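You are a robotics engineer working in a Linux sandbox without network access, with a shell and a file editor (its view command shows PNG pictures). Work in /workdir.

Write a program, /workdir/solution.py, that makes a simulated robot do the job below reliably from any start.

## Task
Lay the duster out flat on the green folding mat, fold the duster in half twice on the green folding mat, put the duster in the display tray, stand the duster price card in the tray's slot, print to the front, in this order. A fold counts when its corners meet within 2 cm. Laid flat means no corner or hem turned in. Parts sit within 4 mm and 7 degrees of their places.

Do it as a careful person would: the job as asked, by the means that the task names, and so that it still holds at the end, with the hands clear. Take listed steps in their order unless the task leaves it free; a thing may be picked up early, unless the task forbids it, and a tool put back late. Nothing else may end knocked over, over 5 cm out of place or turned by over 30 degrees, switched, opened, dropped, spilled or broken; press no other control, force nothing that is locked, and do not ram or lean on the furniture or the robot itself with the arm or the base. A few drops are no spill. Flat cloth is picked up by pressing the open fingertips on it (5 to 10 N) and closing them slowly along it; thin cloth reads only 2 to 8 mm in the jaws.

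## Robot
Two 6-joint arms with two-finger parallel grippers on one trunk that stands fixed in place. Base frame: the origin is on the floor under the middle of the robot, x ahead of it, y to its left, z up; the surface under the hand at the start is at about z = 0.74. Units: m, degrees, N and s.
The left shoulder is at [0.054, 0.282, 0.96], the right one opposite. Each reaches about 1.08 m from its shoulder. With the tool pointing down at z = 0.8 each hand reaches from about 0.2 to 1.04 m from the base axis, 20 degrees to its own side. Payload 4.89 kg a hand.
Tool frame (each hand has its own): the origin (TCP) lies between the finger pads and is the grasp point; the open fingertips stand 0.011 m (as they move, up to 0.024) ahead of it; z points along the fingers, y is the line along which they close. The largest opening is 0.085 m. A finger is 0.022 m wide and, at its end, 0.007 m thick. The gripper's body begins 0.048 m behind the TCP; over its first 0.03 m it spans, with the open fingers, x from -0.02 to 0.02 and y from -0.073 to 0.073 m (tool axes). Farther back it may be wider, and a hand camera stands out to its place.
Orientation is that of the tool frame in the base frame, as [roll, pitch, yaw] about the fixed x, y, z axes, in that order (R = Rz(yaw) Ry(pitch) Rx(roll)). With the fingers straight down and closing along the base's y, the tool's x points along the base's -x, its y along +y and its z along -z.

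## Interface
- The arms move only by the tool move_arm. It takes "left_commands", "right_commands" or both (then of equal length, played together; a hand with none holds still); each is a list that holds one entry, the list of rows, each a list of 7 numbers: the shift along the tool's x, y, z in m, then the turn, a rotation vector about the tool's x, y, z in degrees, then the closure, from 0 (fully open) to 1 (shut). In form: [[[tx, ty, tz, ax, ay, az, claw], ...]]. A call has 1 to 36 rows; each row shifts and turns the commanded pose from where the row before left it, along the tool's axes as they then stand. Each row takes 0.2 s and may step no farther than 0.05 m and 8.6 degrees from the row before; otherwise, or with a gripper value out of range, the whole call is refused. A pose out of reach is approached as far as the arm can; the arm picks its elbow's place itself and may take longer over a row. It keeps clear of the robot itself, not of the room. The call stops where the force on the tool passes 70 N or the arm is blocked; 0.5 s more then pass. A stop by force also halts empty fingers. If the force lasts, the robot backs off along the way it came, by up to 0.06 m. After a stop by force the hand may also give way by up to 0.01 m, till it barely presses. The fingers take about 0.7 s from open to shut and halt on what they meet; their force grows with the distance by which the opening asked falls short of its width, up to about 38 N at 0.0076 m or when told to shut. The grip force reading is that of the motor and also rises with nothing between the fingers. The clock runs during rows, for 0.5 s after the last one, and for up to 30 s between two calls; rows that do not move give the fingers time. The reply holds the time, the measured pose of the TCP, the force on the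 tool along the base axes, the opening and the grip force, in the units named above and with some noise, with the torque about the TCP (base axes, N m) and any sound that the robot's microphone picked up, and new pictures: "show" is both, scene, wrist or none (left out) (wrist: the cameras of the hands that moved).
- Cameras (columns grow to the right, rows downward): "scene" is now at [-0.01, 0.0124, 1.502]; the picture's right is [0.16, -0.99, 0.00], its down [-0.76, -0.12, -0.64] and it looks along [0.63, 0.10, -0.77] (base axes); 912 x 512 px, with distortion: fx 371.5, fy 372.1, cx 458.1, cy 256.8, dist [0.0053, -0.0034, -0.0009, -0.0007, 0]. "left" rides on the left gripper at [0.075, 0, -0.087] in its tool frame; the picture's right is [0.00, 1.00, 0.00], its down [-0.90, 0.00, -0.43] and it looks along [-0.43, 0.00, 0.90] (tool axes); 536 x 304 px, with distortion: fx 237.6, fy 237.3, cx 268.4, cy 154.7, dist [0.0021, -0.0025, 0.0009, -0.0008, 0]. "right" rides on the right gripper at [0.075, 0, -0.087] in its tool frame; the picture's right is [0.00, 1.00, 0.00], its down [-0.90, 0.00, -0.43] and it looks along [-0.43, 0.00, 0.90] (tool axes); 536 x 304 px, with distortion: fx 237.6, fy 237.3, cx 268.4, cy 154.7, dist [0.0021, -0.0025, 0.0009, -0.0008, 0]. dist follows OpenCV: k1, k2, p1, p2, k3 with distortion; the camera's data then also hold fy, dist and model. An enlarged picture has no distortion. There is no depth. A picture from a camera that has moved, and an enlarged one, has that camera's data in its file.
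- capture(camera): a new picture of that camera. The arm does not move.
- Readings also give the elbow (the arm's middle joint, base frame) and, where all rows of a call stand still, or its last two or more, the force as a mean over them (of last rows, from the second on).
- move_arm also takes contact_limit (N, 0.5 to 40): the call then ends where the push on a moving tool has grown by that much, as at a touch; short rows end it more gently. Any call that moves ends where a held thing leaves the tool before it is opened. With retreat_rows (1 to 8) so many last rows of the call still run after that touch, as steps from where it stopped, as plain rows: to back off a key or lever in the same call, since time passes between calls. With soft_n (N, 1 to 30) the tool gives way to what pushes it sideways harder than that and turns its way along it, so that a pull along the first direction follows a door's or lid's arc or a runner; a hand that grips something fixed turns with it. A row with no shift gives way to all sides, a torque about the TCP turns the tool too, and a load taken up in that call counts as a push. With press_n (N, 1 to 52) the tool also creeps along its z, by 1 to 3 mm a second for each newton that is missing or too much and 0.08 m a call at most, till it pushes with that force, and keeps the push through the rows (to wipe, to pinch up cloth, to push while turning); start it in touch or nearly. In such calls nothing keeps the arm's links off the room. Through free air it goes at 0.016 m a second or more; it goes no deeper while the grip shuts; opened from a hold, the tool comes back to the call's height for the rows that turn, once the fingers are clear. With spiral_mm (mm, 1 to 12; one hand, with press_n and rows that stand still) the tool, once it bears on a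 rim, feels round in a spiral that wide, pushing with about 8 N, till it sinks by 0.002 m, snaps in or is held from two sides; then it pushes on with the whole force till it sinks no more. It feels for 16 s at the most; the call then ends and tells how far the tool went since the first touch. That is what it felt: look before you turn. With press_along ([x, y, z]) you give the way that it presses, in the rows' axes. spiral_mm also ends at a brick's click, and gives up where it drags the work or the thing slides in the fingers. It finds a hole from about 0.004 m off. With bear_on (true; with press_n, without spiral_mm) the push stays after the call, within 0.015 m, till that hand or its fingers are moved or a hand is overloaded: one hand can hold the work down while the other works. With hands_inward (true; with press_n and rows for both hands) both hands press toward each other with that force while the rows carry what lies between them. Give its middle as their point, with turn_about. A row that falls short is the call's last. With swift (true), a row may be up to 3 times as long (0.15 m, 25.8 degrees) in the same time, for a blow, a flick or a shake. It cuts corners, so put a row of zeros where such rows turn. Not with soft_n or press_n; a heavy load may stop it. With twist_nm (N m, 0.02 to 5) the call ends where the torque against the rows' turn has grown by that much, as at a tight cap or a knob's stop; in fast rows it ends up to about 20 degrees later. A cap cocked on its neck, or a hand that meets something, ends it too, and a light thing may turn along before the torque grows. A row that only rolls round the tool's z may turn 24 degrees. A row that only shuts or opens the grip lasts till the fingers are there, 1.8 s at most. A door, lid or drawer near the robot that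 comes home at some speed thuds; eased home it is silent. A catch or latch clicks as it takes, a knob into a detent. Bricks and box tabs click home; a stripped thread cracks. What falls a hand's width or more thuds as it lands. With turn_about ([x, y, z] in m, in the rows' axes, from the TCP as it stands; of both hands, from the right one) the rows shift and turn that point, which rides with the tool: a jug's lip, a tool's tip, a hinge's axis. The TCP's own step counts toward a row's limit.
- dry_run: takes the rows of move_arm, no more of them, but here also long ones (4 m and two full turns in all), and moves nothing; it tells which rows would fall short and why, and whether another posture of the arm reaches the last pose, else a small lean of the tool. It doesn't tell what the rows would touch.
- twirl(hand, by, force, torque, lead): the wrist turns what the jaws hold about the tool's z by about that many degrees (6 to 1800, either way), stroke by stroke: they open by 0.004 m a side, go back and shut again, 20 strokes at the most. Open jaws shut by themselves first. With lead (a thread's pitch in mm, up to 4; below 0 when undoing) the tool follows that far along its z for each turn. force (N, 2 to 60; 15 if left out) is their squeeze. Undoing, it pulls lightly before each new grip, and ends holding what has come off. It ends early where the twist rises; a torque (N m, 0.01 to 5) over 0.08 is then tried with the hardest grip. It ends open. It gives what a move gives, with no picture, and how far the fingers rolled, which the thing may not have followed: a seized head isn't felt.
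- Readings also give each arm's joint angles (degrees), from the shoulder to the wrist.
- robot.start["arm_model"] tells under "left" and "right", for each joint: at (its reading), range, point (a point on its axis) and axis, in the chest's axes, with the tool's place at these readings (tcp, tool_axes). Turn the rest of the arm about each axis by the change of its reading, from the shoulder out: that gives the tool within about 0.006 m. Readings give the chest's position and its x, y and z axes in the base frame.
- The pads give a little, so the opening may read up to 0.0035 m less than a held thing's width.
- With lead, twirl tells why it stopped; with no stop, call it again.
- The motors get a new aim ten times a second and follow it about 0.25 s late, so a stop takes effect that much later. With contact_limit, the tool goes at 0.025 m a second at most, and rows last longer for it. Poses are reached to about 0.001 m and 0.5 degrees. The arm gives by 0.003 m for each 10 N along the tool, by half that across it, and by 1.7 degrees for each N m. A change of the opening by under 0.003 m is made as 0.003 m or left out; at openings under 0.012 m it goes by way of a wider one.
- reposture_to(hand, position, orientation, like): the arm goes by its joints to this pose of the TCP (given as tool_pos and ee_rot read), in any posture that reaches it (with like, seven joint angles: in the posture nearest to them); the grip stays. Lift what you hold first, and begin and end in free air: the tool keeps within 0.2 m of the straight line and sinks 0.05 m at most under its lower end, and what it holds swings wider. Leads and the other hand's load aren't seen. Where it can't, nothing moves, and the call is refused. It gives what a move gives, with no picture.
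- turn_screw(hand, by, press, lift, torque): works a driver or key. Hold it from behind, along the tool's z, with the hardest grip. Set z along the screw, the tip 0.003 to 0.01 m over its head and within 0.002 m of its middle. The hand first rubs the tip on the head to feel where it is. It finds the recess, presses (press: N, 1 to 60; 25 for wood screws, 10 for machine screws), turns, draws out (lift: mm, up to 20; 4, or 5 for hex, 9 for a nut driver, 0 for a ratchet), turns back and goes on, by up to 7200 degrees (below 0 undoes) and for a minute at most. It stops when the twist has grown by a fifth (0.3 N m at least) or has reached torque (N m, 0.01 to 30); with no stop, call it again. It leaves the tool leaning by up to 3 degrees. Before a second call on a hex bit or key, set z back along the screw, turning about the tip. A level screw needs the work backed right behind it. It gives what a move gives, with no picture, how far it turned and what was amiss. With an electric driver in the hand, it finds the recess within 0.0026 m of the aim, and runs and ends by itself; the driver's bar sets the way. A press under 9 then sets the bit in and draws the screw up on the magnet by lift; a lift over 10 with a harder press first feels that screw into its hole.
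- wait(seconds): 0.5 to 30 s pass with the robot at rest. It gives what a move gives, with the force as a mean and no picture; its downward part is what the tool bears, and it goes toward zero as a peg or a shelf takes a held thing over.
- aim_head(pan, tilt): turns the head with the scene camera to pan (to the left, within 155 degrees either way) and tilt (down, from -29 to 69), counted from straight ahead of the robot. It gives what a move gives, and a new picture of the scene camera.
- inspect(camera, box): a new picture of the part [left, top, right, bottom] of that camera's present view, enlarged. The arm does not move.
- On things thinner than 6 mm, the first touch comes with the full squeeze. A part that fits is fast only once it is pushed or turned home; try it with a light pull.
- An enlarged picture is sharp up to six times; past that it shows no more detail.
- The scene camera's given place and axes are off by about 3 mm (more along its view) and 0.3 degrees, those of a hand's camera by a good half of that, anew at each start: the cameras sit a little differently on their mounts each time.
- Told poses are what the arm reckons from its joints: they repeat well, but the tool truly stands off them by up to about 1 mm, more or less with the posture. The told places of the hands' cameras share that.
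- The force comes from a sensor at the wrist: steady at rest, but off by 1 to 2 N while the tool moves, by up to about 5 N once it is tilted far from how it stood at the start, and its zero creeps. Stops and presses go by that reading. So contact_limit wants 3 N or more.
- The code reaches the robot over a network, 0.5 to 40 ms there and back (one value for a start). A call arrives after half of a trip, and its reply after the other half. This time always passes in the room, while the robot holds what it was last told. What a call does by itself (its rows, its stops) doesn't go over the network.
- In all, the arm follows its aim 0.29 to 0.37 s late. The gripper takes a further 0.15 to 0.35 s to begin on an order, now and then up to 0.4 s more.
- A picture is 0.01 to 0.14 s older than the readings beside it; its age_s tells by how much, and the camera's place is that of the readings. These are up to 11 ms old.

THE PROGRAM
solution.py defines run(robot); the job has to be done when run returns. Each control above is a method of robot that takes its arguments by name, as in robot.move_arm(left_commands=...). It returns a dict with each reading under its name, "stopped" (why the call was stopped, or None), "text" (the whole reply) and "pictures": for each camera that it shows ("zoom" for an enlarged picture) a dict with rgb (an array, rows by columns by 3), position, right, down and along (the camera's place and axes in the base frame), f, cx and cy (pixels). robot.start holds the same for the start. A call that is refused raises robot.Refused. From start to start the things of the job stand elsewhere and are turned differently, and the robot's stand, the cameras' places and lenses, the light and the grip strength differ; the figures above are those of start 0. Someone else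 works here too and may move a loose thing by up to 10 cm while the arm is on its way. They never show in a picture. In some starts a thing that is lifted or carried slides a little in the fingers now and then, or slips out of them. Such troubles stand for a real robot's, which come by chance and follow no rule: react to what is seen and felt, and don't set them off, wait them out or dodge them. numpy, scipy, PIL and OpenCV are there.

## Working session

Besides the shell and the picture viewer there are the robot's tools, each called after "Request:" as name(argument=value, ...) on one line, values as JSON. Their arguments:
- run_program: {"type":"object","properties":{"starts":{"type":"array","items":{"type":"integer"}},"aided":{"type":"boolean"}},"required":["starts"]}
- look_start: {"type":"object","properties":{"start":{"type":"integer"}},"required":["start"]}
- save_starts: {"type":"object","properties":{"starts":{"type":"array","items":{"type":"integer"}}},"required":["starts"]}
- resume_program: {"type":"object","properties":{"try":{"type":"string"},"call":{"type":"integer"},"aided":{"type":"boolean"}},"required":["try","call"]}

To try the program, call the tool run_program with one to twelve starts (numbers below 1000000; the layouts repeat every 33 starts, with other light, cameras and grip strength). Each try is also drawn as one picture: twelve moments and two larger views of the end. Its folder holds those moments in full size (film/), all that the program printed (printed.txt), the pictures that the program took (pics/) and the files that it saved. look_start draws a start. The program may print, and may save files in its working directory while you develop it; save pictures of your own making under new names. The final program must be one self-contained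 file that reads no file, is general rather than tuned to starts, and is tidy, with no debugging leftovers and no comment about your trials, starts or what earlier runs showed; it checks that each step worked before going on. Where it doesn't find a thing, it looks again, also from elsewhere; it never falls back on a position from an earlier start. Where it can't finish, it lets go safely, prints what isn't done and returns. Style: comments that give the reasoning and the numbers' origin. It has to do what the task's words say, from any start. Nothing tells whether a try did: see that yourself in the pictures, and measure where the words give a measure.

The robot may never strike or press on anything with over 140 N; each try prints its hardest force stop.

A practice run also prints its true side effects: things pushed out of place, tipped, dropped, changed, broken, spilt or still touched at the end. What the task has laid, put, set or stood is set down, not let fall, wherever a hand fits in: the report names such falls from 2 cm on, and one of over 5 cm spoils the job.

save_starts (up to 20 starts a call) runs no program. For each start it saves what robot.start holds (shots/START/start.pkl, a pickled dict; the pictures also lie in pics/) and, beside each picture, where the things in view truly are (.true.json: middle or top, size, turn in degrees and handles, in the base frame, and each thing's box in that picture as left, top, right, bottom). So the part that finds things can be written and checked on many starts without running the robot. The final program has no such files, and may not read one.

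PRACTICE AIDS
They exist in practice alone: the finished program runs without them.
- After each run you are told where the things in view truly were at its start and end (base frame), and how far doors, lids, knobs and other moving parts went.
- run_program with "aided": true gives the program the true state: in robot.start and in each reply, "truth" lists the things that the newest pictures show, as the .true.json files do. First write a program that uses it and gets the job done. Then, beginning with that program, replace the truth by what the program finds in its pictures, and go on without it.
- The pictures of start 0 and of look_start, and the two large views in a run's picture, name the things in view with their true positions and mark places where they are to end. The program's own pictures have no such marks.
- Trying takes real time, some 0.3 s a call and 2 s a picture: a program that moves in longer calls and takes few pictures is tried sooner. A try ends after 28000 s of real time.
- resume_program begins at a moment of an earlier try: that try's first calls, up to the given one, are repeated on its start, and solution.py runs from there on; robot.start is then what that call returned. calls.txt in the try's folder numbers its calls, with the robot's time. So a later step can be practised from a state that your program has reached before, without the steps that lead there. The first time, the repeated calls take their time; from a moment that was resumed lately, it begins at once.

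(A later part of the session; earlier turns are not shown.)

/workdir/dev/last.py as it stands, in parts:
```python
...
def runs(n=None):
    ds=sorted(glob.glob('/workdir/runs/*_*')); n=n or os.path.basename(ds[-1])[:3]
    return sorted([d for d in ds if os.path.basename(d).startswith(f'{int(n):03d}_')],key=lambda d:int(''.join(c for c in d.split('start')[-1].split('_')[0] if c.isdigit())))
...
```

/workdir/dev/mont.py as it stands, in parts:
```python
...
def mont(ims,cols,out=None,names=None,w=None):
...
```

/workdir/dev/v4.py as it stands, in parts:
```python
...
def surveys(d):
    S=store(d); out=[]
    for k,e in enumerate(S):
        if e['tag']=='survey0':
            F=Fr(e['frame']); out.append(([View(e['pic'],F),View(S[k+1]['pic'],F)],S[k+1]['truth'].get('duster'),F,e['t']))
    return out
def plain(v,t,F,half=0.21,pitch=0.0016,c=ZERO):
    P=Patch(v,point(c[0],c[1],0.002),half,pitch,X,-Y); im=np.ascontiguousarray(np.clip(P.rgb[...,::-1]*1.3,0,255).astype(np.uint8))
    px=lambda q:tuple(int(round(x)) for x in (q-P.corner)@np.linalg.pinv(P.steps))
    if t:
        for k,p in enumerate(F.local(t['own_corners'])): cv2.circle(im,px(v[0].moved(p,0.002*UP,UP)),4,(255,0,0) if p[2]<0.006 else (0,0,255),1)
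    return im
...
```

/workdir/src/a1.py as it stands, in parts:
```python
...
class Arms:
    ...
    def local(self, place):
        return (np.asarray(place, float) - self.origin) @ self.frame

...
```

```bash
cd /workdir; cat src/a2.py src/a2b.py src/a5.py src/a6.py
```

```text
# ---------------------------------------------------------------- seeing

class View:
    """A picture, with its camera placed in the work frame."""

    def __init__(self, picture, arms):
        self.rgb = np.asarray(picture['rgb'], np.float32)
        self.eye = arms.local(picture['position'])
        self.axes = np.array([picture[k] for k in ('right', 'down', 'along')]) @ arms.frame
        self.focal = np.array([picture['f'], picture.get('fy', picture['f'])])
        self.middle = np.array([picture['cx'], picture['cy']])
        self.dist = np.array(picture.get('dist', np.zeros(5)), float)

    def pixels(self, places):
        d = (np.asarray(places) - self.eye) @ self.axes.T
        x, y = np.moveaxis(np.clip(d[..., :2] / np.maximum(d[..., 2:], 1e-3), -2, 2), -1, 0)
        k1, k2, p1, p2, k3 = self.dist
        r2 = x * x + y * y
        radial = 1 + r2 * (k1 + r2 * (k2 + r2 * k3))
        bent = [x * radial + 2 * p1 * x * y + p2 * (r2 + 2 * x * x), y * radial + p1 * (r2 + 2 * y * y) + 2 * p2 * x * y]
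        return np.stack(bent, -1) * self.focal + self.middle

    def colours(self, places):
        """The colours seen at a grid of places; black outside the picture."""
        at = self.pixels(places).astype(np.float32)
        return cv2.remap(self.rgb, at[..., 0], at[..., 1], cv2.INTER_LINEAR)

    def moved(self, places, origin, normal):
        """Where the lines of sight to places meet the plane through origin."""
        rays = places - self.eye
        return self.eye + rays * ((origin - self.eye) @ normal) / (rays @ normal)[..., None]


class Patch:
    """Views from one place drawn to scale on a plane: columns run along first, rows along second."""

    def __init__(self, views, middle, half, pitch=0.001, first=X, second=Y):
        count = np.round(np.broadcast_to(half, 2) / pitch).astype(int)
        self.pitch, self.steps = pitch, np.array([first, second]) * pitch
        self.corner = middle - count @ self.steps
        cells = np.stack(np.meshgrid(*(np.arange(2 * n + 1) for n in count)), -1)
        self.places = self.place(cells)
        self.view = views[0]
        self.rgb = np.max([view.colours(self.places) for view in views], 0)
        self.r, self.g, self.b = np.moveaxis(cv2.GaussianBlur(self.rgb, (0, 0), 0.8), -1, 0)

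    def place(self, cells):
        return self.corner + np.asarray(cells) @ self.steps

    def sample(self, image, places):
        cells = (np.asarray(places) - self.corner) @ np.linalg.pinv(self.steps)
        return ndimage.map_coordinates(image.astype(np.float32), [cells[..., 1], cells[..., 0]], order=1)

    # Colours are told by the channels' ratios, which shade and exposure leave alone.

    def green(self):
        return (self.g > 1.35 * self.r + 2) & (self.g > 1.08 * self.b)

    def red(self):
        return (self.r > 1.45 * self.g + 6) & (self.r > 1.45 * self.b + 6) & (self.g < 1.6 * self.b + 6)

    def yellowish(self):
        """Duster, card and wood. A blurred edge is taken where the colour has fallen to about half."""
        yellow = np.minimum(self.r, self.g) - self.b
        near = ndimage.maximum_filter(yellow, int(0.009 / self.pitch))
        return (yellow > 0.42 * near) & (yellow > 0.25 * self.g + 4)

    def hue(self):
        """0 for red, 1 for pure yellow: wood is at 0.6, the duster at 0.8, the card at 1."""
        return (self.g - self.b) / np.maximum(self.r - self.b, 1)

    def piece(self, mask, least, low=-9, high=9, join=0.):
        """The mask's largest piece of such a hue and area, with like ones within join of it; or None."""
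        closed = cv2.morphologyEx(mask.astype(np.uint8), cv2.MORPH_CLOSE, np.ones((5, 5), np.uint8))
        count, labels, stats, middles = cv2.connectedComponentsWithStats(closed)
        hue, areas = self.hue(), stats[:, 4] * self.pitch ** 2
        like = [k for k in range(1, count) if areas[k] > least / 8 and low < np.median(hue[labels == k]) < high]
        main = max(like, key=areas.__getitem__, default=0)
        like = [k for k in like if norm(middles[k] - middles[main]) * self.pitch <= join]
        return ndimage.binary_fill_holes(np.isin(labels, like)) if areas[like].sum() > least else None

    def stripes(self):
        """How much redder than the cloth round it each place is: the duster's check reads 0.1 to 0.3."""
        hue = np.where(self.yellowish() | (self.r > self.b + 30), self.hue(), 1).clip(0, 1)
        size = np.ones((int(0.007 / self.pitch) | 1,) * 2, np.uint8)
        return cv2.morphologyEx(hue.astype(np.float32), cv2.MORPH_BLACKHAT, size)

    def outline(self, mask):
        """The places along the rim of the mask's largest piece."""
        rims = cv2.findContours(mask.astype(np.uint8), cv2.RETR_EXTERNAL, cv2.CHAIN_APPROX_NONE)[0]
        return self.place(max(rims, key=cv2.contourArea)[:, 0]) if rims else np.zeros((0, 3))

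    def fit(self, mask, model, starts):
        """The parameters with which the points of model cast the mask's convex outline, and the mean miss.

        The two outlines are compared by how far they reach in each of 48 directions."""
        first, second = self.steps / self.pitch
        fan = np.array([np.cos(a) * first + np.sin(a) * second for a in np.arange(48) * np.pi / 24]).T
        seen = (self.places[mask] @ fan).max(0)

        def miss(values):
            return (self.view.moved(model(*values), self.corner, np.cross(first, second)) @ fan).max(0) - seen
        best = min((optimize.least_squares(miss, start, loss='cauchy', f_scale=2 * self.pitch, x_scale='jac')
                    for start in starts), key=lambda result: result.cost)
        return best.x, float(np.abs(best.fun).mean())


def bounding_box(places):
    """Middle, sides and bearing (within 45 degrees) of the smallest rectangle round these places."""
    middle, sides, turn = cv2.minAreaRect(places[:, :2].astype(np.float32))
    quarters = round(turn / 90)
    return point(*middle), np.roll(sides, quarters), turn - 90 * quarters


def find_mat(view, near, half):
    """The mat's middle and the bearing of the side that the tray stands at, or None."""
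    patch = Patch([view], near, half, 0.003)
    rim = patch.outline(ndimage.binary_opening(patch.green(), iterations=2))
    if len(rim) < 100:
        return None
    middle, sides, turn = bounding_box(rim)
    beside = np.linalg.norm(patch.places - middle, axis=-1) < 0.5
    tray = ndimage.binary_opening(patch.red() & beside, iterations=4)
    if np.abs(sides - MAT.mean()).max() > 0.025 or tray.sum() * patch.pitch ** 2 < 0.01:
        return None
    return middle, turn + 90 * round((bearing(patch.places[tray].mean(0) - middle) - turn) / 90)


# Sizes of the things, with heights counted from the mat's top. The table is 2 mm lower.
TABLE, RIM, SLOT_TOP, STAND_TOP = -0.002, 0.027, 0.048, 0.022
SLOT_BACK, SLOT_LENGTH, SLOT_DEPTH = 0.116, 0.101, 0.018
CARD_LENGTH, CARD_HEIGHT, CARD_TOP = 0.098, 0.072, 0.076
Thing = namedtuple('Thing', 'at turn')


def box(xs, ys, zs):
    return np.array([(x, y, z) for x in xs for y in ys for z in zs], float)


def placed(shape, thing):
    along = toward(thing.turn)
    return thing.at + shape @ np.array([along, across(along), UP])


TRAY = np.vstack([box((-0.11, 0.11), (-0.1, 0.1), (TABLE, RIM)), box((-0.1, 0.1), (-0.11, 0.11), (TABLE, RIM)),
                  box((-0.107, 0.107), (-0.107, 0.107), (TABLE, RIM)),
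                  box((-0.055, 0.055), (0.11, 0.122), (TABLE, SLOT_TOP))])
STAND = box((-0.06, 0.06), (-0.025, 0.025), (TABLE, STAND_TOP))
STANDING_CARD = box((-CARD_LENGTH / 2, CARD_LENGTH / 2), (0,), (STAND_TOP, CARD_TOP))


def locate(patch, mask, shape, turns, within):
    """The upright thing of this shape that casts the mask, or None."""
    if mask is None:
        return None
    x, y, _ = patch.places[mask].mean(0)
    (x, y, turn), miss = patch.fit(mask, lambda x, y, turn: placed(shape, Thing(point(x, y), turn)),
                                   [(x, y, turn) for turn in turns])
    return Thing(point(x, y), turn) if miss < within else None


def find_tray(views, near):
    """The tray's middle and turn; its slot is at the back, a quarter turn to the left of that."""
    patch = Patch(views, near + RIM * UP, 0.3, 0.002)
    return locate(patch, patch.piece(ndimage.binary_opening(patch.red()), 0.004), TRAY, (0, 90, 180, 270), 0.005)


def find_stand(views, near):
    patch = Patch(views, near + STAND_TOP * UP, 0.3, 0.0015)
    yellow = np.minimum(patch.r, patch.g) - patch.b
    wood = ndimage.binary_opening((yellow > 0.25 * patch.g + 2) & (abs(patch.hue() - 0.65) < 0.22), iterations=2)
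    # The card may cut the stand's picture in two.
    stand = locate(patch, patch.piece(wood, 0.0015, 0.45, 0.69, join=0.08), STAND, (-60, 0, 60), 0.007)
    return stand and Thing(stand.at, wrap(2 * stand.turn) / 2)


def card_mask(patch):
    """The card is yellow all round its print."""
    return patch.piece(patch.yellowish() & (patch.hue() > 0.9), 5e-4)


def find_slot(view, tray):
    """The two ends of as much of the tray's slot as is in view: a thin dark line with red on both sides."""
    along = toward(tray.turn)
    patch = Patch([view], placed(point(0, SLOT_BACK, SLOT_TOP), tray), (0.066, 0.014), 0.0003, along, across(along))
    redness, red, places = patch.r - patch.g, patch.red(), patch.places[7:-7]      # the banks are 7 rows off
    banks = np.minimum(redness[:-14], redness[14:])
    contrast = np.where(red[:-14] & red[14:], 1 - redness[7:-7] / np.maximum(banks, 1), 0)
    dark = ndimage.binary_opening(contrast > max(0.45 * np.percentile(contrast.max(0), 70), 0.1), np.ones((1, 9)))
    row = np.argmax(ndimage.uniform_filter1d(dark.sum(1), 5))
    dark[np.abs(np.arange(len(dark)) - row) > 8] = False
    if dark.any(0).sum() * patch.pitch < 0.04:
        return None
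    middle, way, _ = line_through(places.swapaxes(0, 1)[dark.T])
    run = (places[dark] - middle) @ way
    return middle + np.outer((run.min(), run.max()), way)


# ---------------------------------------------------------------- laying the duster out
#
# The cloth keeps its bends, even when it hangs. What does undo them is the table's front edge:
# a hem that is drawn up over it comes out straight.

EDGE = -0.21         # that edge, a little in front of the mat


class Layer(Hands):
    def take_corners(self, duster, corners, trailing):
        """Pinches two corners and lifts them, to be carried with the cloth trailing that way."""
        grasps = {}
        for h, corner in zip(HANDS, corners):
            inward = duster.inward(corner)
            swing = wrap(bearing(trailing - SIDE[h] * X) - bearing(inward))
            grasps[h] = Grasp(corner + 0.016 * inward, bearing(inward), ZERO, swing)
        self.pinch(duster, grasps, 0.065, 5, play=30)
        self.lift(0.07)
        self.span = min(self.span - 0.005, 0.275)
        self.grips = {h: g.heading + g.swing + 180 * round(wrap(self.pose(h).heading - g.heading) / 180)
                      for h, g in grasps.items()}

    def draw_up(self, duster):
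        """Hangs the duster by its best two corners in front of the table and draws it up over the edge."""
        self.take_corners(duster, [corner.at for corner in duster.handles()], -Y)
        self.carry([(0, -0.05, 0.33, 0), (0, EDGE - 0.07, 0.35, 0)], step=0.04, rest=2)
        self.tauten(2.5, 0.32)
        self.carry([(0, EDGE - 0.07, 0.06, 0), (0, -0.15, 0.03, 0)], step=0.04)
        self.carry([(0, 0.105, 0.025, 0), (0, 0.135, 0.002, 0)], lean=30 * Y)
        self.let_go(HANDS, 0.05)

    def draw_off(self, duster, hem):
        """Hangs the duster by the ends of a hem over the mat, and trails it down till that hem overhangs the edge."""
        self.take_corners(duster, duster.ends[[hem, hem + 1]], Y)
        turn = self.line()[1]
        # While it is turned to the front it keeps to the tray's side, where the right hand reaches it well.
        swing = [(0.08 * np.sin(np.radians(turn * k)), 0.11 - 0.13 * k, 0.35 - 0.11 * k * k, turn * k)
                 for k in np.linspace(1, 0, 2 + int(abs(turn) / 30))]
        self.carry(swing, step=0.04, rest=2)
        self.tauten(2.5, 0.32)
        self.carry([(0, 0.02, 0.25, 0), (0, -0.08, 0.13, 0), (0, -0.17, 0.03, 0), (0, EDGE - 0.045, 0.005, 0)])
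        self.let_go(HANDS, 0.05)

    def pull_back(self, duster):
        """Slides the duster to the middle of the mat, with a finger on each end of its back hem."""
        right, left = duster.ends[2:]
        line = unit(right - left)
        middle = (left + right) / 2 - across(line) * DUSTER / 2
        spots = {h: end + 0.025 * (-across(line) - SIDE[h] * line) + 0.003 * UP for h, end in zip(HANDS, (left, right))}
        ways = {h: placed(spot - middle, Thing(ZERO, -bearing(line))) - spot for h, spot in spots.items()}
        poses = {}
        for h in HANDS:      # each hand leans as much as the farther end of its way needs
            far = max(ZERO, ways[h], key=lambda way: norm(spots[h] + way - self.base(h)))
            poses[h] = shifted(self.stance(h, Grasp(spots[h] + far, self.pose(h).heading), 0, 45), -far)
        self.move({h: [self.reach(h, spots[h] + 0.07 * UP, *p[1:])] for h, p in poses.items()}, opening=0)
        self.stroke(poses, ways, 4)

    def put_back(self):
        """After a setback: whichever hand still holds the duster trails it down onto the mat."""
        holding = [h for h in HANDS if self.holds(h)]
        empty = [h for h in HANDS if h not in holding]
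        if empty:
            self.grip(empty, [0.05] * 2)
            self.move({h: [self.aside(h, (0.25 - self.tips(h)[2]).clip(0) * UP), self.parking(h)] for h in empty})
        if len(holding) == 2:
            self.lift(max(self.line()[0][2], 0.3))
            self.span = min(self.span, 0.28)
            self.carry([(0, -0.1, 0.3, 0), (0, 0.1, 0.015, 0)])
        for h in holding[:len(holding) % 2]:
            spots = (point(*self.tips(h)[:2], 0.33), point(0.05, -0.12, 0.36), point(0.05 + 0.07 * SIDE[h], 0.13, 0.015))
            self.move({h: [self.reach(h, spot, self.pose(h).heading, most=70) for spot in spots]}, step=0.035)
        if holding:
            self.let_go(holding, 0.05)

    def parking(self, hand):
        """A pose in which the hand is out of the other one's way."""
        out = unit(level(-self.base(hand)))
        return Pose(level(self.base(hand)) + 0.5 * out + 0.3 * UP, bearing(out))


# ---------------------------------------------------------------- folding
#
# Each fold is made by lifting the duster by the two ends of the fold-to-be. The halves then hang
# level with each other, and stay so as the duster is trailed down onto the mat.

HANG = 0.185         # a half of the duster hangs free from this height
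STAGGER = 0.015


class Folder(Layer):
    def drape(self, start, turn, travel, low, opening, splay=0, roll=20):
        """Lays the duster, which hangs at start, down along a quarter circle, dragging its lower edges straight."""
        way = toward(turn - 90)
        path = ((0.01, 0.155), (travel - 0.128, 0.115), (travel - 0.068, 0.06), (travel - 0.023, 0.022), (travel, low))
        stations = [(*(start + run * way + height * UP), turn) for run, height in path]
        self.carry(stations[:3], splay, step=0.02)
        self.carry(stations[3:], splay, -roll * way, step=0.02)
        self.let_go(HANDS, opening)

    def fold_once(self, duster):
        """Leaves the fold toward the tray and the hems away from it."""
        edges = {'left': duster.midway(LEFT), 'right': duster.midway(RIGHT)}
        self.pinch(duster, {h: Grasp(edge + 0.014 * inward + CLOTH * UP, bearing(inward), ZERO, 90)
                            for h, (edge, inward) in edges.items()}, 0.055, 7)
        self.lift(HANG, step=0.025)
        self.tauten(2, self.span + 0.02)
        middle, turn = self.line()
        start = point(-0.015, -0.02)
        self.carry([(*(middle + (start + HANG * UP - middle) * k), turn + (90 - turn) * k)
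                    for k in np.linspace(0, 1, 7)[1:]], step=0.025, rest=3)
        self.tauten(2, self.span + 0.01)
        self.drape(start, 90, 0.178, 0.008, 0.04)

    def stagger(self, duster):
        """Slides the upper hem back at its middle till a strip of the lower one lies bare; gives the new view and that width."""
        for _ in range(4):
            edge, inward = duster.midway(LEFT)
            # The upper layer's first red line runs 0.04 m from its hem. If that layer juts out, the whole is wider.
            bare = duster.red_line(edge + 0.02 * across(inward), -0.04 * across(inward), np.linspace(0.03, 0.075, 46)) - 0.04
            hidden = 2 * max((duster.midway(RIGHT)[0] - edge) @ inward - DUSTER / 2, 0) * (bare < 0.003)
            print('  bare', round(bare, 4), round(hidden, 4))  #D
            if bare > P.get('stag', STAGGER) - 0.003:
                return duster, bare
            spot = edge + (bare + 0.022) * inward + 0.005 * UP
            pose = self.stance('left', Grasp(spot, bearing(inward)), 0.055)
            self.stroke(self.close_in(duster, {'left': spot}, {'left': pose}, 0.055),
                        {'left': (P.get('stag', STAGGER) + 0.001 - bare + hidden) * inward}, 3, 0.055, pace=0.015)
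            duster = self.survey()
            if duster.folds() != 1:
                break
        raise Setback('the upper layer would not slide back')

    def fold_again(self, duster):
        """Leaves the second fold toward the front.

        Fingers set on the open side take only the upper layer. So that one is slid back, and the fingers
        lean so that their lowest edge bears on the bare strip: its pleat then carries both layers."""
        duster, bare = self.stagger(duster)
        (edge, inward), (loop, _) = duster.midway(LEFT), duster.midway(RIGHT)
        a = P.get('lean', 30)
        self.pinch(duster, {'left': Grasp(edge + (0.45 * bare + 0.01) * inward + CLOTH * UP, bearing(inward), a * inward),
                            'right': Grasp(loop - 0.018 * inward + 0.005 * UP, bearing(-inward), -10 * inward)}, 0.055, 7)
        if self.width('left') < 0.0033:      # a pleat of one layer reads 0.0024, of two 0.004 or more
            self.rise(HANDS, -0.01)
            self.let_go(HANDS, 0.055)
            raise Setback('only the upper layer was caught')
        self.lift(0.06, splay=18, step=0.02)
        self.tauten(1.2, self.span + 0.015)
        (x, y, _), turn = self.line()
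        start = point(0.095, P.get('v2', 0.12))
        self.carry([(x, y, HANG, turn), (*start[:2], HANG, 0)], 18, step=0.025, rest=3)
        self.drape(start, 0, start[1] + 0.093, 0.012, 0.04, 18)

    def carry_to_tray(self, duster):
        """Lifts the duster by the ends of its second fold and trails it down into the tray."""
        if self.tray is None:
            raise Setback('the tray is not in view')
        line = unit(duster.ends[1] - duster.ends[0])
        self.pinch(duster, {h: Grasp(end - SIDE[h] * 0.02 * line + 0.008 * across(line) + 0.004 * UP, bearing(-SIDE[h] * line),
                                     15 * across(line) - SIDE[h] * 14 * line) for h, end in zip(HANDS, duster.ends)}, 0.045, 7)
        self.lift(0.03, splay=14, step=0.02)
        middle, turn = self.line()
        # It hangs 0.015 m inside the back wall, and the fingers open as far inside the front one.
        start = placed(P.get('v3', 0.092) * Y, self.tray)
        self.carry([(*(middle + run * across(line))[:2], z, turn) for run, z in ((0.03, 0.08), (0.08, 0.16), (0.1, 0.22))]
                   + [(*placed(point(0, 0.07, 0.22), self.tray), self.tray.turn)], 14, step=0.025, rest=2)
        self.tauten(1, self.span + 0.01)
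        self.check_tray()
        self.carry([(*placed(point(0, P.get('v3', 0.092), 0.18), self.tray), self.tray.turn)], 14, step=0.02)
        self.drape(placed(point(0, P.get('v3', 0.092), 0.002), self.tray), self.tray.turn, P.get('v3', 0.092) + 0.078, 0.012, 0.025, 14)

    def check_tray(self):
        self.now = self.robot.wait(seconds=0.5)  #D
        for h in HANDS: keep(self, self.robot.capture(camera=h)['pictures'][h], 'overtray')  #D

    def in_tray(self):
        """The duster as it lies in the tray, or None."""
        self.look_out()
        views = [self.zoom(self.far, placed(box((-0.16, 0.16), (-0.16, 0.16), (0,)), self.tray))]
        duster = find_duster(Patch(views, self.tray.at + 0.01 * UP, 0.2))
        seen(self, duster, views, 'tray')  #D
        return duster
```

```bash
cd /workdir; cat src/a7.py src/a8.py; cat dev/log.py dev/k2.py; cat dev/sm.py; cat lg.sh; ls runs dev; cat dev/ed.py
```

```text
# ---------------------------------------------------------------- the price card

GRIP_DEPTH = 0.022   # how far the fingertips come down the card's faces


class Clerk(Folder):
    def watch(self, place, turn):
        """The left hand's pose for a view of a card's face at place, from in front and clear of the right hand."""
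        return self.gaze('left', place, 0.3, turn + 90, 38 * toward(turn + 90))

    def hover(self, find, thing, offset):
        """Takes the right hand to offset from the thing, following it if it has been moved; gives where it is now."""
        for _ in range(4):
            self.move({'right': [self.reach('right', placed(offset, thing), thing.turn + 180)]}, step=0.03, rest=2, show='wrist')
            before, thing = thing, find([self.shown('right')], thing.at)
            if thing is None:
                break
            if norm(thing.at - before.at) < 0.012 and abs(thing.turn - before.turn) < 8:
                return thing
        raise Setback('card stand or tray is not where it was seen')

    def take_card(self):
        if self.stand is None:
            raise Setback('the card stand is not in view')
        self.move({'left': [self.watch(placed(point(0, SLOT_BACK, 0.07), self.tray), self.tray.turn)]})
        self.grip(['right'], [0.04])
        self.stand = self.hover(find_stand, self.stand, (CARD_TOP + 0.05) * UP)
        print(' stand', self.stand, err(self, 'card stand', self.stand))  #D
        pose = self.reach('right', self.stand.at + (CARD_TOP - GRIP_DEPTH) * UP, self.stand.turn + 180, most=0)
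        if not self.move({'right': [shifted(pose, 0.035 * UP), pose]}, step=0.015, opening=0.03):
            raise Setback('the hand did not get down to the card')
        self.grip(['right'], [0.015, 0.005, 0, 0, 0])
        self.rise(['right'], 0.075, step=0.015)
        self.keep_card()

    def keep_card(self):
        if not self.holds('right'):
            raise Setback('the card is not in the fingers')

    def settle(self, pose):
        """Poses are reached to a millimetre, but read to a tenth of it: so the rest is made good in small steps."""
        for _ in range(5):
            self.move({'right': [pose]}, step=0.02, rest=1)
            if norm(level(self.at('right') - pose.at)) < 0.0003 and abs(wrap(self.pose('right').heading - pose.heading)) < 0.25:
                break
        self.keep_card()

    def aim_card(self):
        """The pose in which the card's lower edge just enters the slot.

        Card and slot are measured in the same picture each time, so the cameras' own errors drop out."""
        along, back = toward(self.tray.turn), toward(self.tray.turn + 90)
        slot = placed(point(0, SLOT_BACK, SLOT_TOP), self.tray)
        held = CARD_HEIGHT - GRIP_DEPTH
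        pose = on_tips(slot + (held + 0.025) * UP + 0.012 * back, self.tray.turn + 180)
        self.move({'left': [self.watch(slot + 0.022 * UP, self.tray.turn)], 'right': [pose]}, step=0.02, rest=2)
        self.keep_card()
        # From the front: where the card's lower edge is along the slot, how high it is, and how it is tilted.
        view = self.zoom('left', slot + box((-0.085, 0.085), (-0.02, 0.03), (-0.01, 0.11)) @ np.array([along, back, UP]))
        ends = find_slot(view, self.tray)
        face = Patch([view], self.tips('right') - 0.015 * UP, (0.08, 0.07), 0.0005, along, UP)
        mask = card_mask(face)
        if ends is None or mask is None or abs(norm(ends[1] - ends[0]) - SLOT_LENGTH) > 0.005:
            raise Setback('card and slot are not both in view')
        (x, z, _), sides, tilt = bounding_box((face.outline(mask) - self.tips('right')) @ np.array([along, UP, back]).T)
        if abs(sides - (CARD_LENGTH, CARD_HEIGHT)).max() > 0.008:
            raise Setback('the card is not held square')
        # The price labels are white; the card's back is plain yellow.
        if (face.b[mask] > 0.6 * np.median(face.g[mask])).mean() < 0.08:
            raise Setback('the card\'s print faces away')
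        x, z, _ = placed(point(x, z), Thing(ZERO, -tilt))
        pose = on_tips(self.tips('right'), pose.heading, -tilt * along)
        spot = self.tips('right') + along * ((ends.mean(0) - self.tips('right')) @ along - x)
        spot[2] = SLOT_TOP + CARD_HEIGHT / 2 - z
        print(' face', round(x, 4), round(z, 4), round(tilt, 1), sides, (ends.mean(0) - slot) * 1000)  #D
        pose = Pose(spot - tip_length(0) * axes(pose)[:, 2], pose.heading, pose.lean)
        # From above, edge-on: how far the card is behind the slot, and how the slot runs.
        self.move({'right': [shifted(pose, 0.005 * UP)]}, step=0.02, rest=2)
        self.keep_card()
        view = self.zoom('right', slot + box((-0.065, 0.065), (-0.03, 0.04), (0,)) @ np.array([along, back, UP]))
        ends = find_slot(view, self.tray)
        top = Patch([view], point(*self.at('right')[:2], SLOT_TOP + 0.005), (0.065, 0.007), 0.0003, along, back)
        yellow = (np.minimum(top.r, top.g) - top.b).clip(0) * (top.hue() > 0.85)
        edge = top.places[(yellow > 0.5 * yellow.max()) & ((top.places - slot) @ along > 0.025)]
        if ends is None or len(edge) < 50:
            raise Setback('card and slot are not both in view')
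        way = unit(ends[1] - ends[0])
        heading = bearing(-way)
        # The card's middle, from its near end and the hand's heading.
        middle = edge.mean(0) + toward(self.pose('right').heading) * ((edge.mean(0) - slot) @ along)
        print(' top', round((middle - self.at('right')) @ back * 1000, 1), round((ends.mean(0) - slot) @ back * 1000, 1), round(wrap(heading - 180), 2))  #D
        behind = (middle - ends[0]) @ across(way)
        now = self.at('right')
        return Pose(pose.at + across(way) * ((now - pose.at) @ across(way) - behind), heading, pose.lean)

    def slot_card(self):
        """Lowers the card into the slot, feeling for it if it lands on the rim, and lets go once it is seated."""
        self.tray = self.hover(find_tray, self.tray, point(0, SLOT_BACK + 0.012, 0.14))
        print(' tray', self.tray, err(self, 'tray', self.tray))  #D
        for _ in range(3):
            pose = self.aim_card()
            pose = shifted(pose, P.get('off', ZERO))  #D
            self.settle(shifted(pose, 0.005 * UP))
            home = shifted(pose, -(SLOT_DEPTH + 0.006) * UP)
            self.move({'right': [home]}, step=0.003, contact_limit=4)
            print(' tap', (self.at('right') - pose.at) * 1000, self.now['stopped'])  #D
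            if pose.at[2] - self.at('right')[2] < 0.01 and self.holds('right'):
                self.send({'right': [[0, 0, 0, 0, 0, 0, 1]] * 3}, press_n=4, spiral_mm=2.5)
                print(' spiral', (self.at('right') - pose.at) * 1000, self.now['stopped'], self.now['text'][:200])  #D
            self.keep_card()
            if pose.at[2] - self.at('right')[2] > 0.01:
                self.grip(['right'], [0.02] * 3)
                self.rise(['right'], 0.08)
                return
            self.rise(['right'], 0.03)
        raise Setback('the card would not go into the slot')


# ---------------------------------------------------------------- the job

class Job(Clerk):
    def duster_steps(self):
        """Looks before every move and takes the next step from what it sees, so a step that failed is done over."""
        earned = 0      # how many folds there may be: one more than were last seen, in order, on the mat
        hems = []       # the hems to take next
        for _ in range(P.get('moves', 24)):
            try:
                duster = self.survey()
                folds = duster.folds()
                if folds is not None and folds <= earned and np.abs(duster.ends[:, :2]).max() < 0.2:
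                    earned, hems = folds + 1, []
                    print('STEP', folds)  #D
                    (self.fold_once, self.fold_again, self.carry_to_tray)[folds](duster)
                    if folds == 2:
                        duster = self.in_tray()
                        return
                    continue
                if earned > 1 and P.get('stop'): return  #D
                earned = 0
                if (duster.rim[:, 1] < EDGE + 0.01).sum() > 50:
                    print('PULL')  #D
                    self.pull_back(duster)
                elif duster.area < 0.62 * DUSTER ** 2 or not hems:
                    print('UP')  #D
                    hems = [FRONT] + [RIGHT] * 4
                    self.draw_up(duster)
                else:
                    print('OFF', hems[0])  #D
                    self.draw_off(duster, hems.pop(0))
            except Setback as setback:
                print('Setback:', setback)
                self.put_back()
        raise Setback('the duster is not folded in the tray')


import builtins, time, pickle, traceback
np.set_printoptions(precision=3, suppress=True, linewidth=200)
trace = []; STORE = []; TRUTH = {}; T0 = time.time(); P = {}
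def print(*a):
    with open('log.txt', 'a') as f: builtins.print(*a, file=f)
def truth(rep):
    t = rep.get('truth') or []
    if isinstance(t, dict): t = t['things']
    return {x['name']: x for x in t}
class Spy:
    def __init__(s, r): s.r = r; s.start = r.start; s.Refused = r.Refused; s.calls = 0; TRUTH.update(truth(r.start))
    def __getattr__(s, n):
        def call(**k):
            rep = getattr(s.r, n)(**k); s.calls += 1; TRUTH.update(truth(rep)); return rep
        return call
def keep(s, pic, tag=''):
    STORE.append(dict(pic=pic, frame=(s.origin, s.frame), truth=dict(TRUTH), t=s.now['t'], tag=tag, now={k: v for k, v in s.now.items() if k not in ('pictures', 'truth', 'text')}))
def mm(v): return (np.asarray(v) * 1000).round().astype(int)
def seen(s, d, views, tag='survey'):
    if tag == 'survey':
        for k in (1, 2): STORE[-k]['tag'] = 'survey%d' % (2 - k)
        STORE[-3]['tag'] = 'beside'
    else: STORE[-1]['tag'] = tag
    t = TRUTH.get('duster'); out = []
    if d is not None:
        out += ['folds', d.folds(), 'area', round(d.area / DUSTER ** 2, 2), 'at', mm(d.ends.mean(0)[:2]), d.square.turn, 'sides', mm(np.linalg.norm(np.roll(d.ends, -1, 0) - d.ends, axis=1)), 'bows', mm(d.bows)]
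        if d.area > 0.085: out += ['miss', mm(np.linalg.norm(placed(CORNERS, d.square) - d.ends, axis=1))]
    if t:
        o = s.local(t['own_corners']); out += ['| open', t['lies_open'], 'top', mm(t['top_z'] - 0.742)]
        D = np.linalg.norm(o[:, None] - o, axis=-1); side = np.array([D[k, (k + 1) % 4] for k in range(4)])
        out += ['true', mm(side)]
        if side.max() < 0.07: out += [*mm(o[np.argsort(o[:, 2])] - o.mean(0) * [1, 1, 0])]
    print(tag.upper(), len(STORE), 'call', s.robot.calls, 't', s.now['t'], *out)
def err(s, name, thing):
    t = TRUTH.get(name)
    if t: return ((thing.at - s.local(t.get('centre', t.get('top'))))[:2] * 1000).round(1), round(wrap(thing.turn - t['yaw'] + bearing(s.frame[:, 0])), 1)
def finish(s):
    pickle.dump(STORE, open('data.pkl', 'wb')); print('END t', s.now['t'], 'real', round(time.time() - T0))
def variant(robot):
    """dev: the layout's number"""
    import json
    me = robot.start['left_tool_pos'] + robot.start['right_tool_pos']
    return int(abs(hash(tuple(me)))) 
def resumed(cls, robot, run):
    """dev: state of an earlier try"""
    now = robot.start; n = int(run.split('start')[-1]); spy = Spy(robot)
    spy.start = pickle.load(open('/workdir/shots/%d/start.pkl' % (n if n < 33 else n % 33), 'rb'))
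    s = cls(spy); s.now = now; s.origin, s.frame = pickle.load(open('/workdir/runs/%s/data.pkl' % run, 'rb'))[-1]['frame']
    s.closure = {h: 1 if s.width(h) < 0.009 else float(np.clip(1 - s.width(h) / JAW, 0, 1)) for h in HANDS}
    s.near, s.far = sorted(HANDS, key=lambda h: norm(s.base(h)))
    return s
def run(robot):
    s = Job(Spy(robot)); k = variant(robot) % 4; P['stop'] = 1; P['moves'] = 14
    try:
        s.find_work(); s.duster_steps()
        s.look_out(); s.take_card(); s.slot_card()
        s.zoom('left', placed(point(0, SLOT_BACK, SLOT_TOP), s.tray) + box((-0.085, 0.085), (-0.02, 0.03), (-0.01, 0.11))); print(TRUTH['duster price card'])
    except Exception as e:
        print('FAIL', traceback.format_exc()[-500:])
    finish(s)
import sys,re,glob
# compact story of each try
for d in sorted(glob.glob('/workdir/runs/%03d_start*'%int(sys.argv[1])),key=lambda d:int(d.split('start')[-1])):
    s=d.split('start')[-1]
    if len(sys.argv)>2 and s not in sys.argv[2].split(','): continue
    out=[];k=-1
    for l in open(d+'/log.txt'):
        l=l.rstrip()
        if l.startswith(('SURVEY','TRAY')):
            k+=l.startswith('S'); m=re.search(r'folds (\S+) area (\S+)',l); t=re.search(r'true (\[.*?\])',l); tr=''
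            if t:
                v=[int(x) for x in t.group(1)[1:-1].split()]
                if min(v)<70: tr=str(sorted(v)[:2] if max(v)>200 else v).replace(' ','')
            out.append((f'{k}:' if l[0]=='S' else 'TRAY:')+(f"{m.group(1)[0]}/{m.group(2)}" if m else 'none')+tr)
        elif l.startswith(('UP','OFF','PULL','STEP','FETCH','variant')): out.append(l.replace(' ',''))
        elif 'Setback:' in l and 'raise' not in l: out.append('!'+l.split('Setback:')[1][:42].strip()+'!')
        elif re.match(r'\w*Error',l): out.append('!!'+l[:80])
        elif l.startswith((' tap',' spiral')): out.append(l[1:].split(']')[0].replace('  ',' ')+']')
        elif l.startswith('END'): out.append(l)
    print(s+':',' '.join(out)); print()
for d in $(ls -d /workdir/runs/$1_start* | sort -t t -k3 -V); do s=${d##*start}; if [ -z "$3" ] || echo " $3 " | grep -q " $s "; then echo "== $s"; grep -E "${2:-.}" $d/log.txt | cut -c1-${W:-230}; fi; done
dev:
c1.py
c2.py
c3.py
c3a.py
c3b.py
c4.py
c5.py
c5h.py
d1.py
d2.py
d3.py
d4.py
d5.py
d6.py
d7.py
data.py
e1.py
e10.py
e11.py
e12.py
e13.py
e14.py
e15.py
e16.py
e17.py
e18.py
e2.py
e3.py
e4.py
e5.py
e6.py
e7.py
e8.py
e9.py
ed.py
k1.py
k2.py
last.py
lib0.py
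list.py
log.py
m1.py
mont.py
s2.py
s3.py
s4.py
s5.py
s6.py
sm.py
t1.py
t2.py
t3.py
t4.py
t5.py
t6.py
t7.py
t8.py
t9.py
util.py
v1.py
v2.py
v3.py
v4.py
v5.py
v6.py
v7.py
v8.py
v9.py

runs:
003_start1
004_start1
005_start1
006_start1
007_start1
008_start0
008_start1
008_start2
010_start132
010_start165
010_start198
010_start231
010_start264
010_start297
010_start33
010_start330
010_start363
010_start396
010_start66
010_start99
011_start132
011_start165
011_start198
011_start231
011_start264
011_start297
011_start33
011_start330
011_start363
011_start396
011_start66
011_start99
012_start132
012_start165
012_start198
012_start231
012_start264
012_start297
012_start33
012_start330
012_start363
012_start396
012_start66
012_start99
013_start132
013_start165
013_start198
013_start231
013_start264
013_start297
013_start33
013_start330
013_start363
013_start396
013_start66
013_start99
014_start132
014_start165
014_start198
014_start231
014_start264
014_start297
014_start33
014_start330
014_start363
014_start396
014_start66
014_start99
015_start132
015_start165
015_start198
015_start231
015_start264
015_start33
015_start66
015_start99
016_start132
016_start165
016_start198
016_start231
016_start264
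016_start297
016_start33
016_start330
016_start363
016_start396
016_start66
016_start99
017_start33
017_start66
017_start99
018_start132
018_start165
018_start198
018_start231
018_start264
018_start297
018_start33
018_start330
018_start363
018_start396
018_start66
018_start99
019_start132
019_start165
019_start198
019_start231
019_start264
019_start297
019_start33
019_start330
019_start363
019_start396
019_start66
019_start99
020_start66
021_start66
022_start132
022_start165
022_start198
022_start231
022_start264
022_start297
022_start33
022_start330
022_start363
022_start396
022_start66
022_start99
023_start132
023_start165
023_start198
023_start231
023_start264
023_start33
023_start66
023_start99
024_start132
024_start165
024_start198
024_start231
024_start264
024_start297
024_start33
024_start330
024_start363
024_start396
024_start66
024_start99
025_start132
025_start165
025_start198
025_start231
025_start264
025_start297
025_start33
025_start330
025_start363
025_start396
025_start66
025_start99
026_start0
026_start1
026_start10
026_start2
026_start3
026_start4
026_start5
026_start6
026_start7
026_start8
026_start9
027_start11
027_start12
027_start13
027_start14
027_start15
027_start16
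027_start17
027_start18
027_start19
027_start5
027_start7
027_start8
028_start20
028_start21
028_start22
028_start23
028_start24
028_start25
028_start26
028_start27
028_start28
028_start29
028_start30
028_start31
029_start1
029_start10
029_start11
029_start13
029_start17
029_start2
029_start21
029_start32
029_start4
029_start5
029_start6
029_start9
030_start1
030_start10
030_start11
030_start17
030_start32
030_start4
030_start5
030_start9
031_start11
031_start21
031_start23
031_start30
031_start32
031_start4
031_start5
031_start9
032_start1
032_start11
032_start13
032_start17
032_start21
032_start23
032_start26
032_start30
032_start32
032_start4
032_start5
032_start9
033_start17
034_start17
035_start17
036_start17
037_start17
038_start17
039_start17
040_start17
041_start17
042_start26
043_start0
043_start13
043_start15
043_start19
043_start21
043_start22
043_start26
043_start27
043_start30
043_start4
043_start7
043_start8
044_start0
044_start10
044_start11
044_start17
044_start2
044_start26
044_start27
044_start3
044_start30
044_start32
044_start5
044_start7
def sub(path, old, new, count=1):
    path='/workdir/src/'+path+'.py'; s=open(path).read(); assert old in s, (path, old[:60]); open(path,'w').write(s.replace(old,new,count))
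def between(path, a, b, new):
    path='/workdir/src/'+path+'.py'; s=open(path).read(); i=s.index(a); j=s.index(b,i) if b else len(s); open(path,'w').write(s[:i]+new+s[j:])
```

```bash
cd /workdir; cat dev/v4.py; python3 dev/sm.py 44 0,2,3,5,26,27,32; sh lg.sh 044 'STEP|bare|squeeze|taut|SURVEY|TRAY|stance' "2 3" | grep -A14 'STEP 1' | cut -c1-250
```

```text
from v2 import *
def store(d): return pickle.load(open(d+'/data.pkl','rb')) if os.path.exists(d+'/data.pkl') else []
def surveys(d):
    S=store(d); out=[]
    for k,e in enumerate(S):
        if e['tag']=='survey0':
            F=Fr(e['frame']); out.append(([View(e['pic'],F),View(S[k+1]['pic'],F)],S[k+1]['truth'].get('duster'),F,e['t']))
    return out
def plain(v,t,F,half=0.21,pitch=0.0016,c=ZERO):
    P=Patch(v,point(c[0],c[1],0.002),half,pitch,X,-Y); im=np.ascontiguousarray(np.clip(P.rgb[...,::-1]*1.3,0,255).astype(np.uint8))
    px=lambda q:tuple(int(round(x)) for x in (q-P.corner)@np.linalg.pinv(P.steps))
    if t:
        for k,p in enumerate(F.local(t['own_corners'])): cv2.circle(im,px(v[0].moved(p,0.002*UP,UP)),4,(255,0,0) if p[2]<0.006 else (0,0,255),1)
    return im
if __name__=='__main__':
    n=sys.argv[1]; ks=[int(x) for x in sys.argv[2].split(',')] if sys.argv[2]!='all' else None; cols=int(sys.argv[3]); sel=[int(x) for x in sys.argv[4].split(',')] if len(sys.argv)>4 and sys.argv[4]!='all' else None
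    pitch=float(sys.argv[5]) if len(sys.argv)>5 else 0.0016
    ims=[];nm=[]
    for d in runs(n):
        s=int(d.split('start')[-1])
        if sel and s not in sel: continue
        Q=surveys(d)
        for k in (ks or range(len(Q))):
            if -len(Q)<=k<len(Q): v,t,F,tt=Q[k]; ims.append(plain(v,t,F,pitch=pitch)); nm.append(f'{s}/{k} '+(str(t['lies_open']) if t else ''))
            else: ims.append(np.zeros((10,10,3),np.uint8)); nm.append('')
    mont(ims,cols,'/workdir/view/v.png',nm)
0: 0:N/0.38 UP 1:N/0.92 OFF0 2:N/0.78 PULL 3:0/1.0 STEP0 4:1/0.5[4,5] STEP1 5:1/0.5[3,10] 6:1/0.5[5,11] 7:2/0.25[4,2,13,8] STEP2 TRAY:2/0.26[5,6,9,7] !card stand or tray is not where it was se! END t 289.4 real 980

2: 0:N/0.37 UP 1:N/0.85 OFF0 2:N/0.77 PULL 3:0/0.99 STEP0 4:1/0.5[4,5] STEP1 5:1/0.5[6,9] 6:1/0.5[7,10] 7:1/0.5[6,10] 8:1/0.5[6,10] !the upper layer would not slide back! 9:1/0.5[6,10] STEP1 10:1/0.5[6,10] 11:2/0.26[11,13,12,21] STEP2 TRAY:N/0.26[28,7,21,5] !card stand or tray is not where it was se! END t 319.3 real 1025

3: 0:N/0.37 UP 1:N/0.85 OFF0 2:N/0.8 PULL 3:0/1.0 STEP0 4:1/0.5[2,2] STEP1 5:1/0.5[7,8] 6:1/0.5[8,9] 7:1/0.5[9,9] 8:1/0.5[10,10] !the upper layer would not slide back! 9:1/0.5[10,10] STEP1 10:1/0.5[10,10] 11:2/0.26[13,26,10,36] STEP2 TRAY:2/0.24[14,14,16,18] !card stand or tray is not where it was se! END t 328.8 real 1181

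5: 0:N/0.39 UP 1:N/0.78 OFF0 2:N/0.7 PULL 3:N/0.96 OFF1 4:N/0.79 PULL 5:N/0.95 OFF1 6:N/0.71 PULL 7:0/0.99 STEP0 8:1/0.5[3,4] STEP1 9:1/0.5[2,5] 10:1/0.5[4,6] 11:N/0.25[8,24,10,17] tap [ 0.084 -0.079 0.4 ] spiral [ 4.671 -1.176 -17.4 ] END t 393.9 real 1326

26: 0:N/0.35 UP 1:N/0.84 OFF0 2:N/0.8 PULL 3:0/0.99 STEP0 4:1/0.5[4,7] STEP1 5:1/0.5[5,13] 6:2/0.25[11,7,11,10] STEP2 TRAY:2/0.25[9,4,13,8] tap [ 0.027 -0.554 -20.85 ] END t 245.2 real 855

27: 0:N/0.38 UP 1:N/0.83 OFF0 2:N/0.74 PULL 3:N/0.98 OFF1 4:N/0.79 PULL 5:0/1.0 STEP0 6:1/0.51[4,4] STEP1 7:1/0.5[2,7] 8:1/0.5[3,9] 9:2/0.25[13,9,10,11] STEP2 TRAY:2/0.26[11,5,21,14] tap [-0.279 -0.273 0.5 ] spiral [ 4.247 -3.809 -17.4 ] END t 378.0 real 1290

32: 0:N/0.38 UP 1:N/0.82 OFF0 2:N/0.78 PULL 3:0/1.0 STEP0 4:1/0.51[8,12] STEP1 5:1/0.51[15,16] 6:2/0.26[23,23,10,41] STEP2 TRAY:2/0.24[9,8,19,23] !card stand or tray is not where it was se! END t 255.4 real 967

STEP 1
  bare -0.002 0
SURVEY 26 call 78 t 162.8 folds 1 area 0.5 at [106 -19] 1.0 sides [157 316 153 315] bows [3 2 2 4] | open 0.52 top 12 true [314   9 306   6]
  bare 0.011 0
SURVEY 30 call 86 t 175.8 folds 1 area 0.5 at [106 -19] 1.0 sides [156 317 155 315] bows [3 2 2 3] | open 0.52 top 13 true [314  10 303   7]
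  bare 0.012 0
SURVEY 34 call 94 t 189.1 folds 1 area 0.5 at [106 -19] 1.0 sides [157 315 155 315] bows [3 1 3 3] | open 0.52 top 13 true [314  10 303   6]
  bare 0.012 0
SURVEY 38 call 102 t 202.5 folds 1 area 0.5 at [105 -20] 1.0 sides [156 317 155 315] bows [3 1 2 3] | open 0.52 top 13 true [314  10 303   6]
SURVEY 41 call 108 t 209.6 folds 1 area 0.5 at [105 -19] 1.0 sides [157 316 155 315] bows [3 1 3 3] | open 0.52 top 13 true [314  10 303   6]
STEP 1
  bare 0.012 0
SURVEY 45 call 116 t 222.8 folds 1 area 0.5 at [105 -20] 1.0 sides [157 317 154 313] bows [3 2 2 3] | open 0.52 top 13 true [314  10 303   6]
  bare 0.013 0
 stance ('left', 181, array([30.,  1.])) ('right', -179, array([-10.,  -0.]))
 squeeze [0.0077, 0.002]
 taut 0.5 0.124:2.3
SURVEY 50 call 132 t 259.5 folds 2 area 0.26 at [107 -25] 1.0 sides [156 153 158 159] bows [10  5  1  6] | open 0.27 top 29 true [11 13 12 21] [-11   1   1] [10 -5  1] [-5  5 10] [ 6 -1 11]
STEP 2
 stance ('left', 182, array([14., 15.])) ('right', -178, array([-14.,  15.]))
 squeeze [0.0064, 0.0033]
 taut 0.5 0.110:5.8 0.108:2.1
TRAY 55 call 150 t 301.7 folds None area 0.26 at [345 -65] -7.0 sides [151 156 156 151] bows [ 6 19  5  3] | open 0.28 top 21 true [28  7 21  5] [-9 -2  3] [-13   0   5] [13  4 15] [ 9 -2 15]
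== 3
SURVEY 4 call 5 t 3.7 folds None area 0.37 at [-28 138] -37.0 sides [227 231 152 143] bows [26 18 10 12] | open 0.39 top 64 true [109 126 239 158]
--
STEP 1
  bare -0.002 0
SURVEY 26 call 78 t 166.8 folds 1 area 0.5 at [106 -18] 0.0 sides [157 317 155 317] bows [3 2 2 2] | open 0.52 top 13 true [317   8 308   7]
  bare 0.01 0
SURVEY 30 call 86 t 179.6 folds 1 area 0.5 at [106 -19] 0.0 sides [156 316 157 317] bows [2 2 2 2] | open 0.52 top 13 true [317   9 308   8]
  bare 0.01 0
SURVEY 34 call 94 t 192.4 folds 1 area 0.5 at [105 -18] 1.0 sides [157 316 156 315] bows [3 2 2 2] | open 0.52 top 14 true [317   9 308   9]
  bare 0.01 0
SURVEY 38 call 102 t 205.2 folds 1 area 0.5 at [106 -18] 1.0 sides [157 316 157 317] bows [3 2 2 2] | open 0.52 top 14 true [317  10 307  10]
SURVEY 41 call 108 t 211.5 folds 1 area 0.5 at [106 -19] 1.0 sides [156 317 157 317] bows [2 2 2 2] | open 0.52 top 14 true [317  10 307  10]
STEP 1
  bare 0.011 0
SURVEY 45 call 116 t 224.1 folds 1 area 0.5 at [106 -18] 1.0 sides [157 317 157 317] bows [3 2 2 2] | open 0.52 top 14 true [317  10 306  10]
  bare 0.015 0
 stance ('left', 181, array([30.,  1.])) ('right', -179, array([-10.,  -0.]))
 squeeze [0.0043, 0.0023]
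 taut 0.4 0.124:4.1 0.123:1.5
SURVEY 50 call 132 t 260.2 folds 2 area 0.26 at [ 99 -25] -1.0 sides [155 151 159 156] bows [12 10  2  8] | open 0.28 top 34 true [13 26 10 36] [-18  -3   1] [18 -2  1] [13  2  9] [-13   3  11]
STEP 2
 stance ('left', 183, array([13., 16.])) ('right', -177, array([-15.,  14.]))
 squeeze [0.0062, 0.0043]
 taut 0.2 0.104:4.2 0.102:1.7
TRAY 55 call 150 t 311.0 folds 2 area 0.24 at [345 -71] -7.0 sides [151 153 146 150] bows [5 3 4 2] | open 0.26 top 40 true [14 14 16 18] [ 1 -8  3] [-13   3   5] [-1  5 11] [12  0 12]
```

```bash
cd /workdir; cat > dev/v10.py <<'E'
# before/after fold 2 (surveys chosen by the truth): python3 v10.py RUN starts
from v4 import *
n=sys.argv[1]; sel=[int(x) for x in sys.argv[2].split(',')] if len(sys.argv)>2 and sys.argv[2]!='all' else None
ims=[];nm=[]
for d in runs(n):
    s=int(d.split('start')[-1])
    if sel and s not in sel: continue
    Q=surveys(d)
    ks=[k for k,q in enumerate(Q) if k and q[1] and q[1]['lies_open']<0.36]
    for k in ks:
        v,t,F,tt=Q[k]; c=F.local(t['own_corners']).mean(0)+[0.07,-0.07,0]
        ims.append(plain(v,t,F,half=0.115,pitch=0.0006,c=c)); nm.append(f'{s}/{k}')
mont(ims,int(sys.argv[3]) if len(sys.argv)>3 else 4,'/workdir/view/v.png',nm)
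E
cd dev; python3 v10.py 44 0,2,3,5,26,27,32
```

```text
(no output)
```

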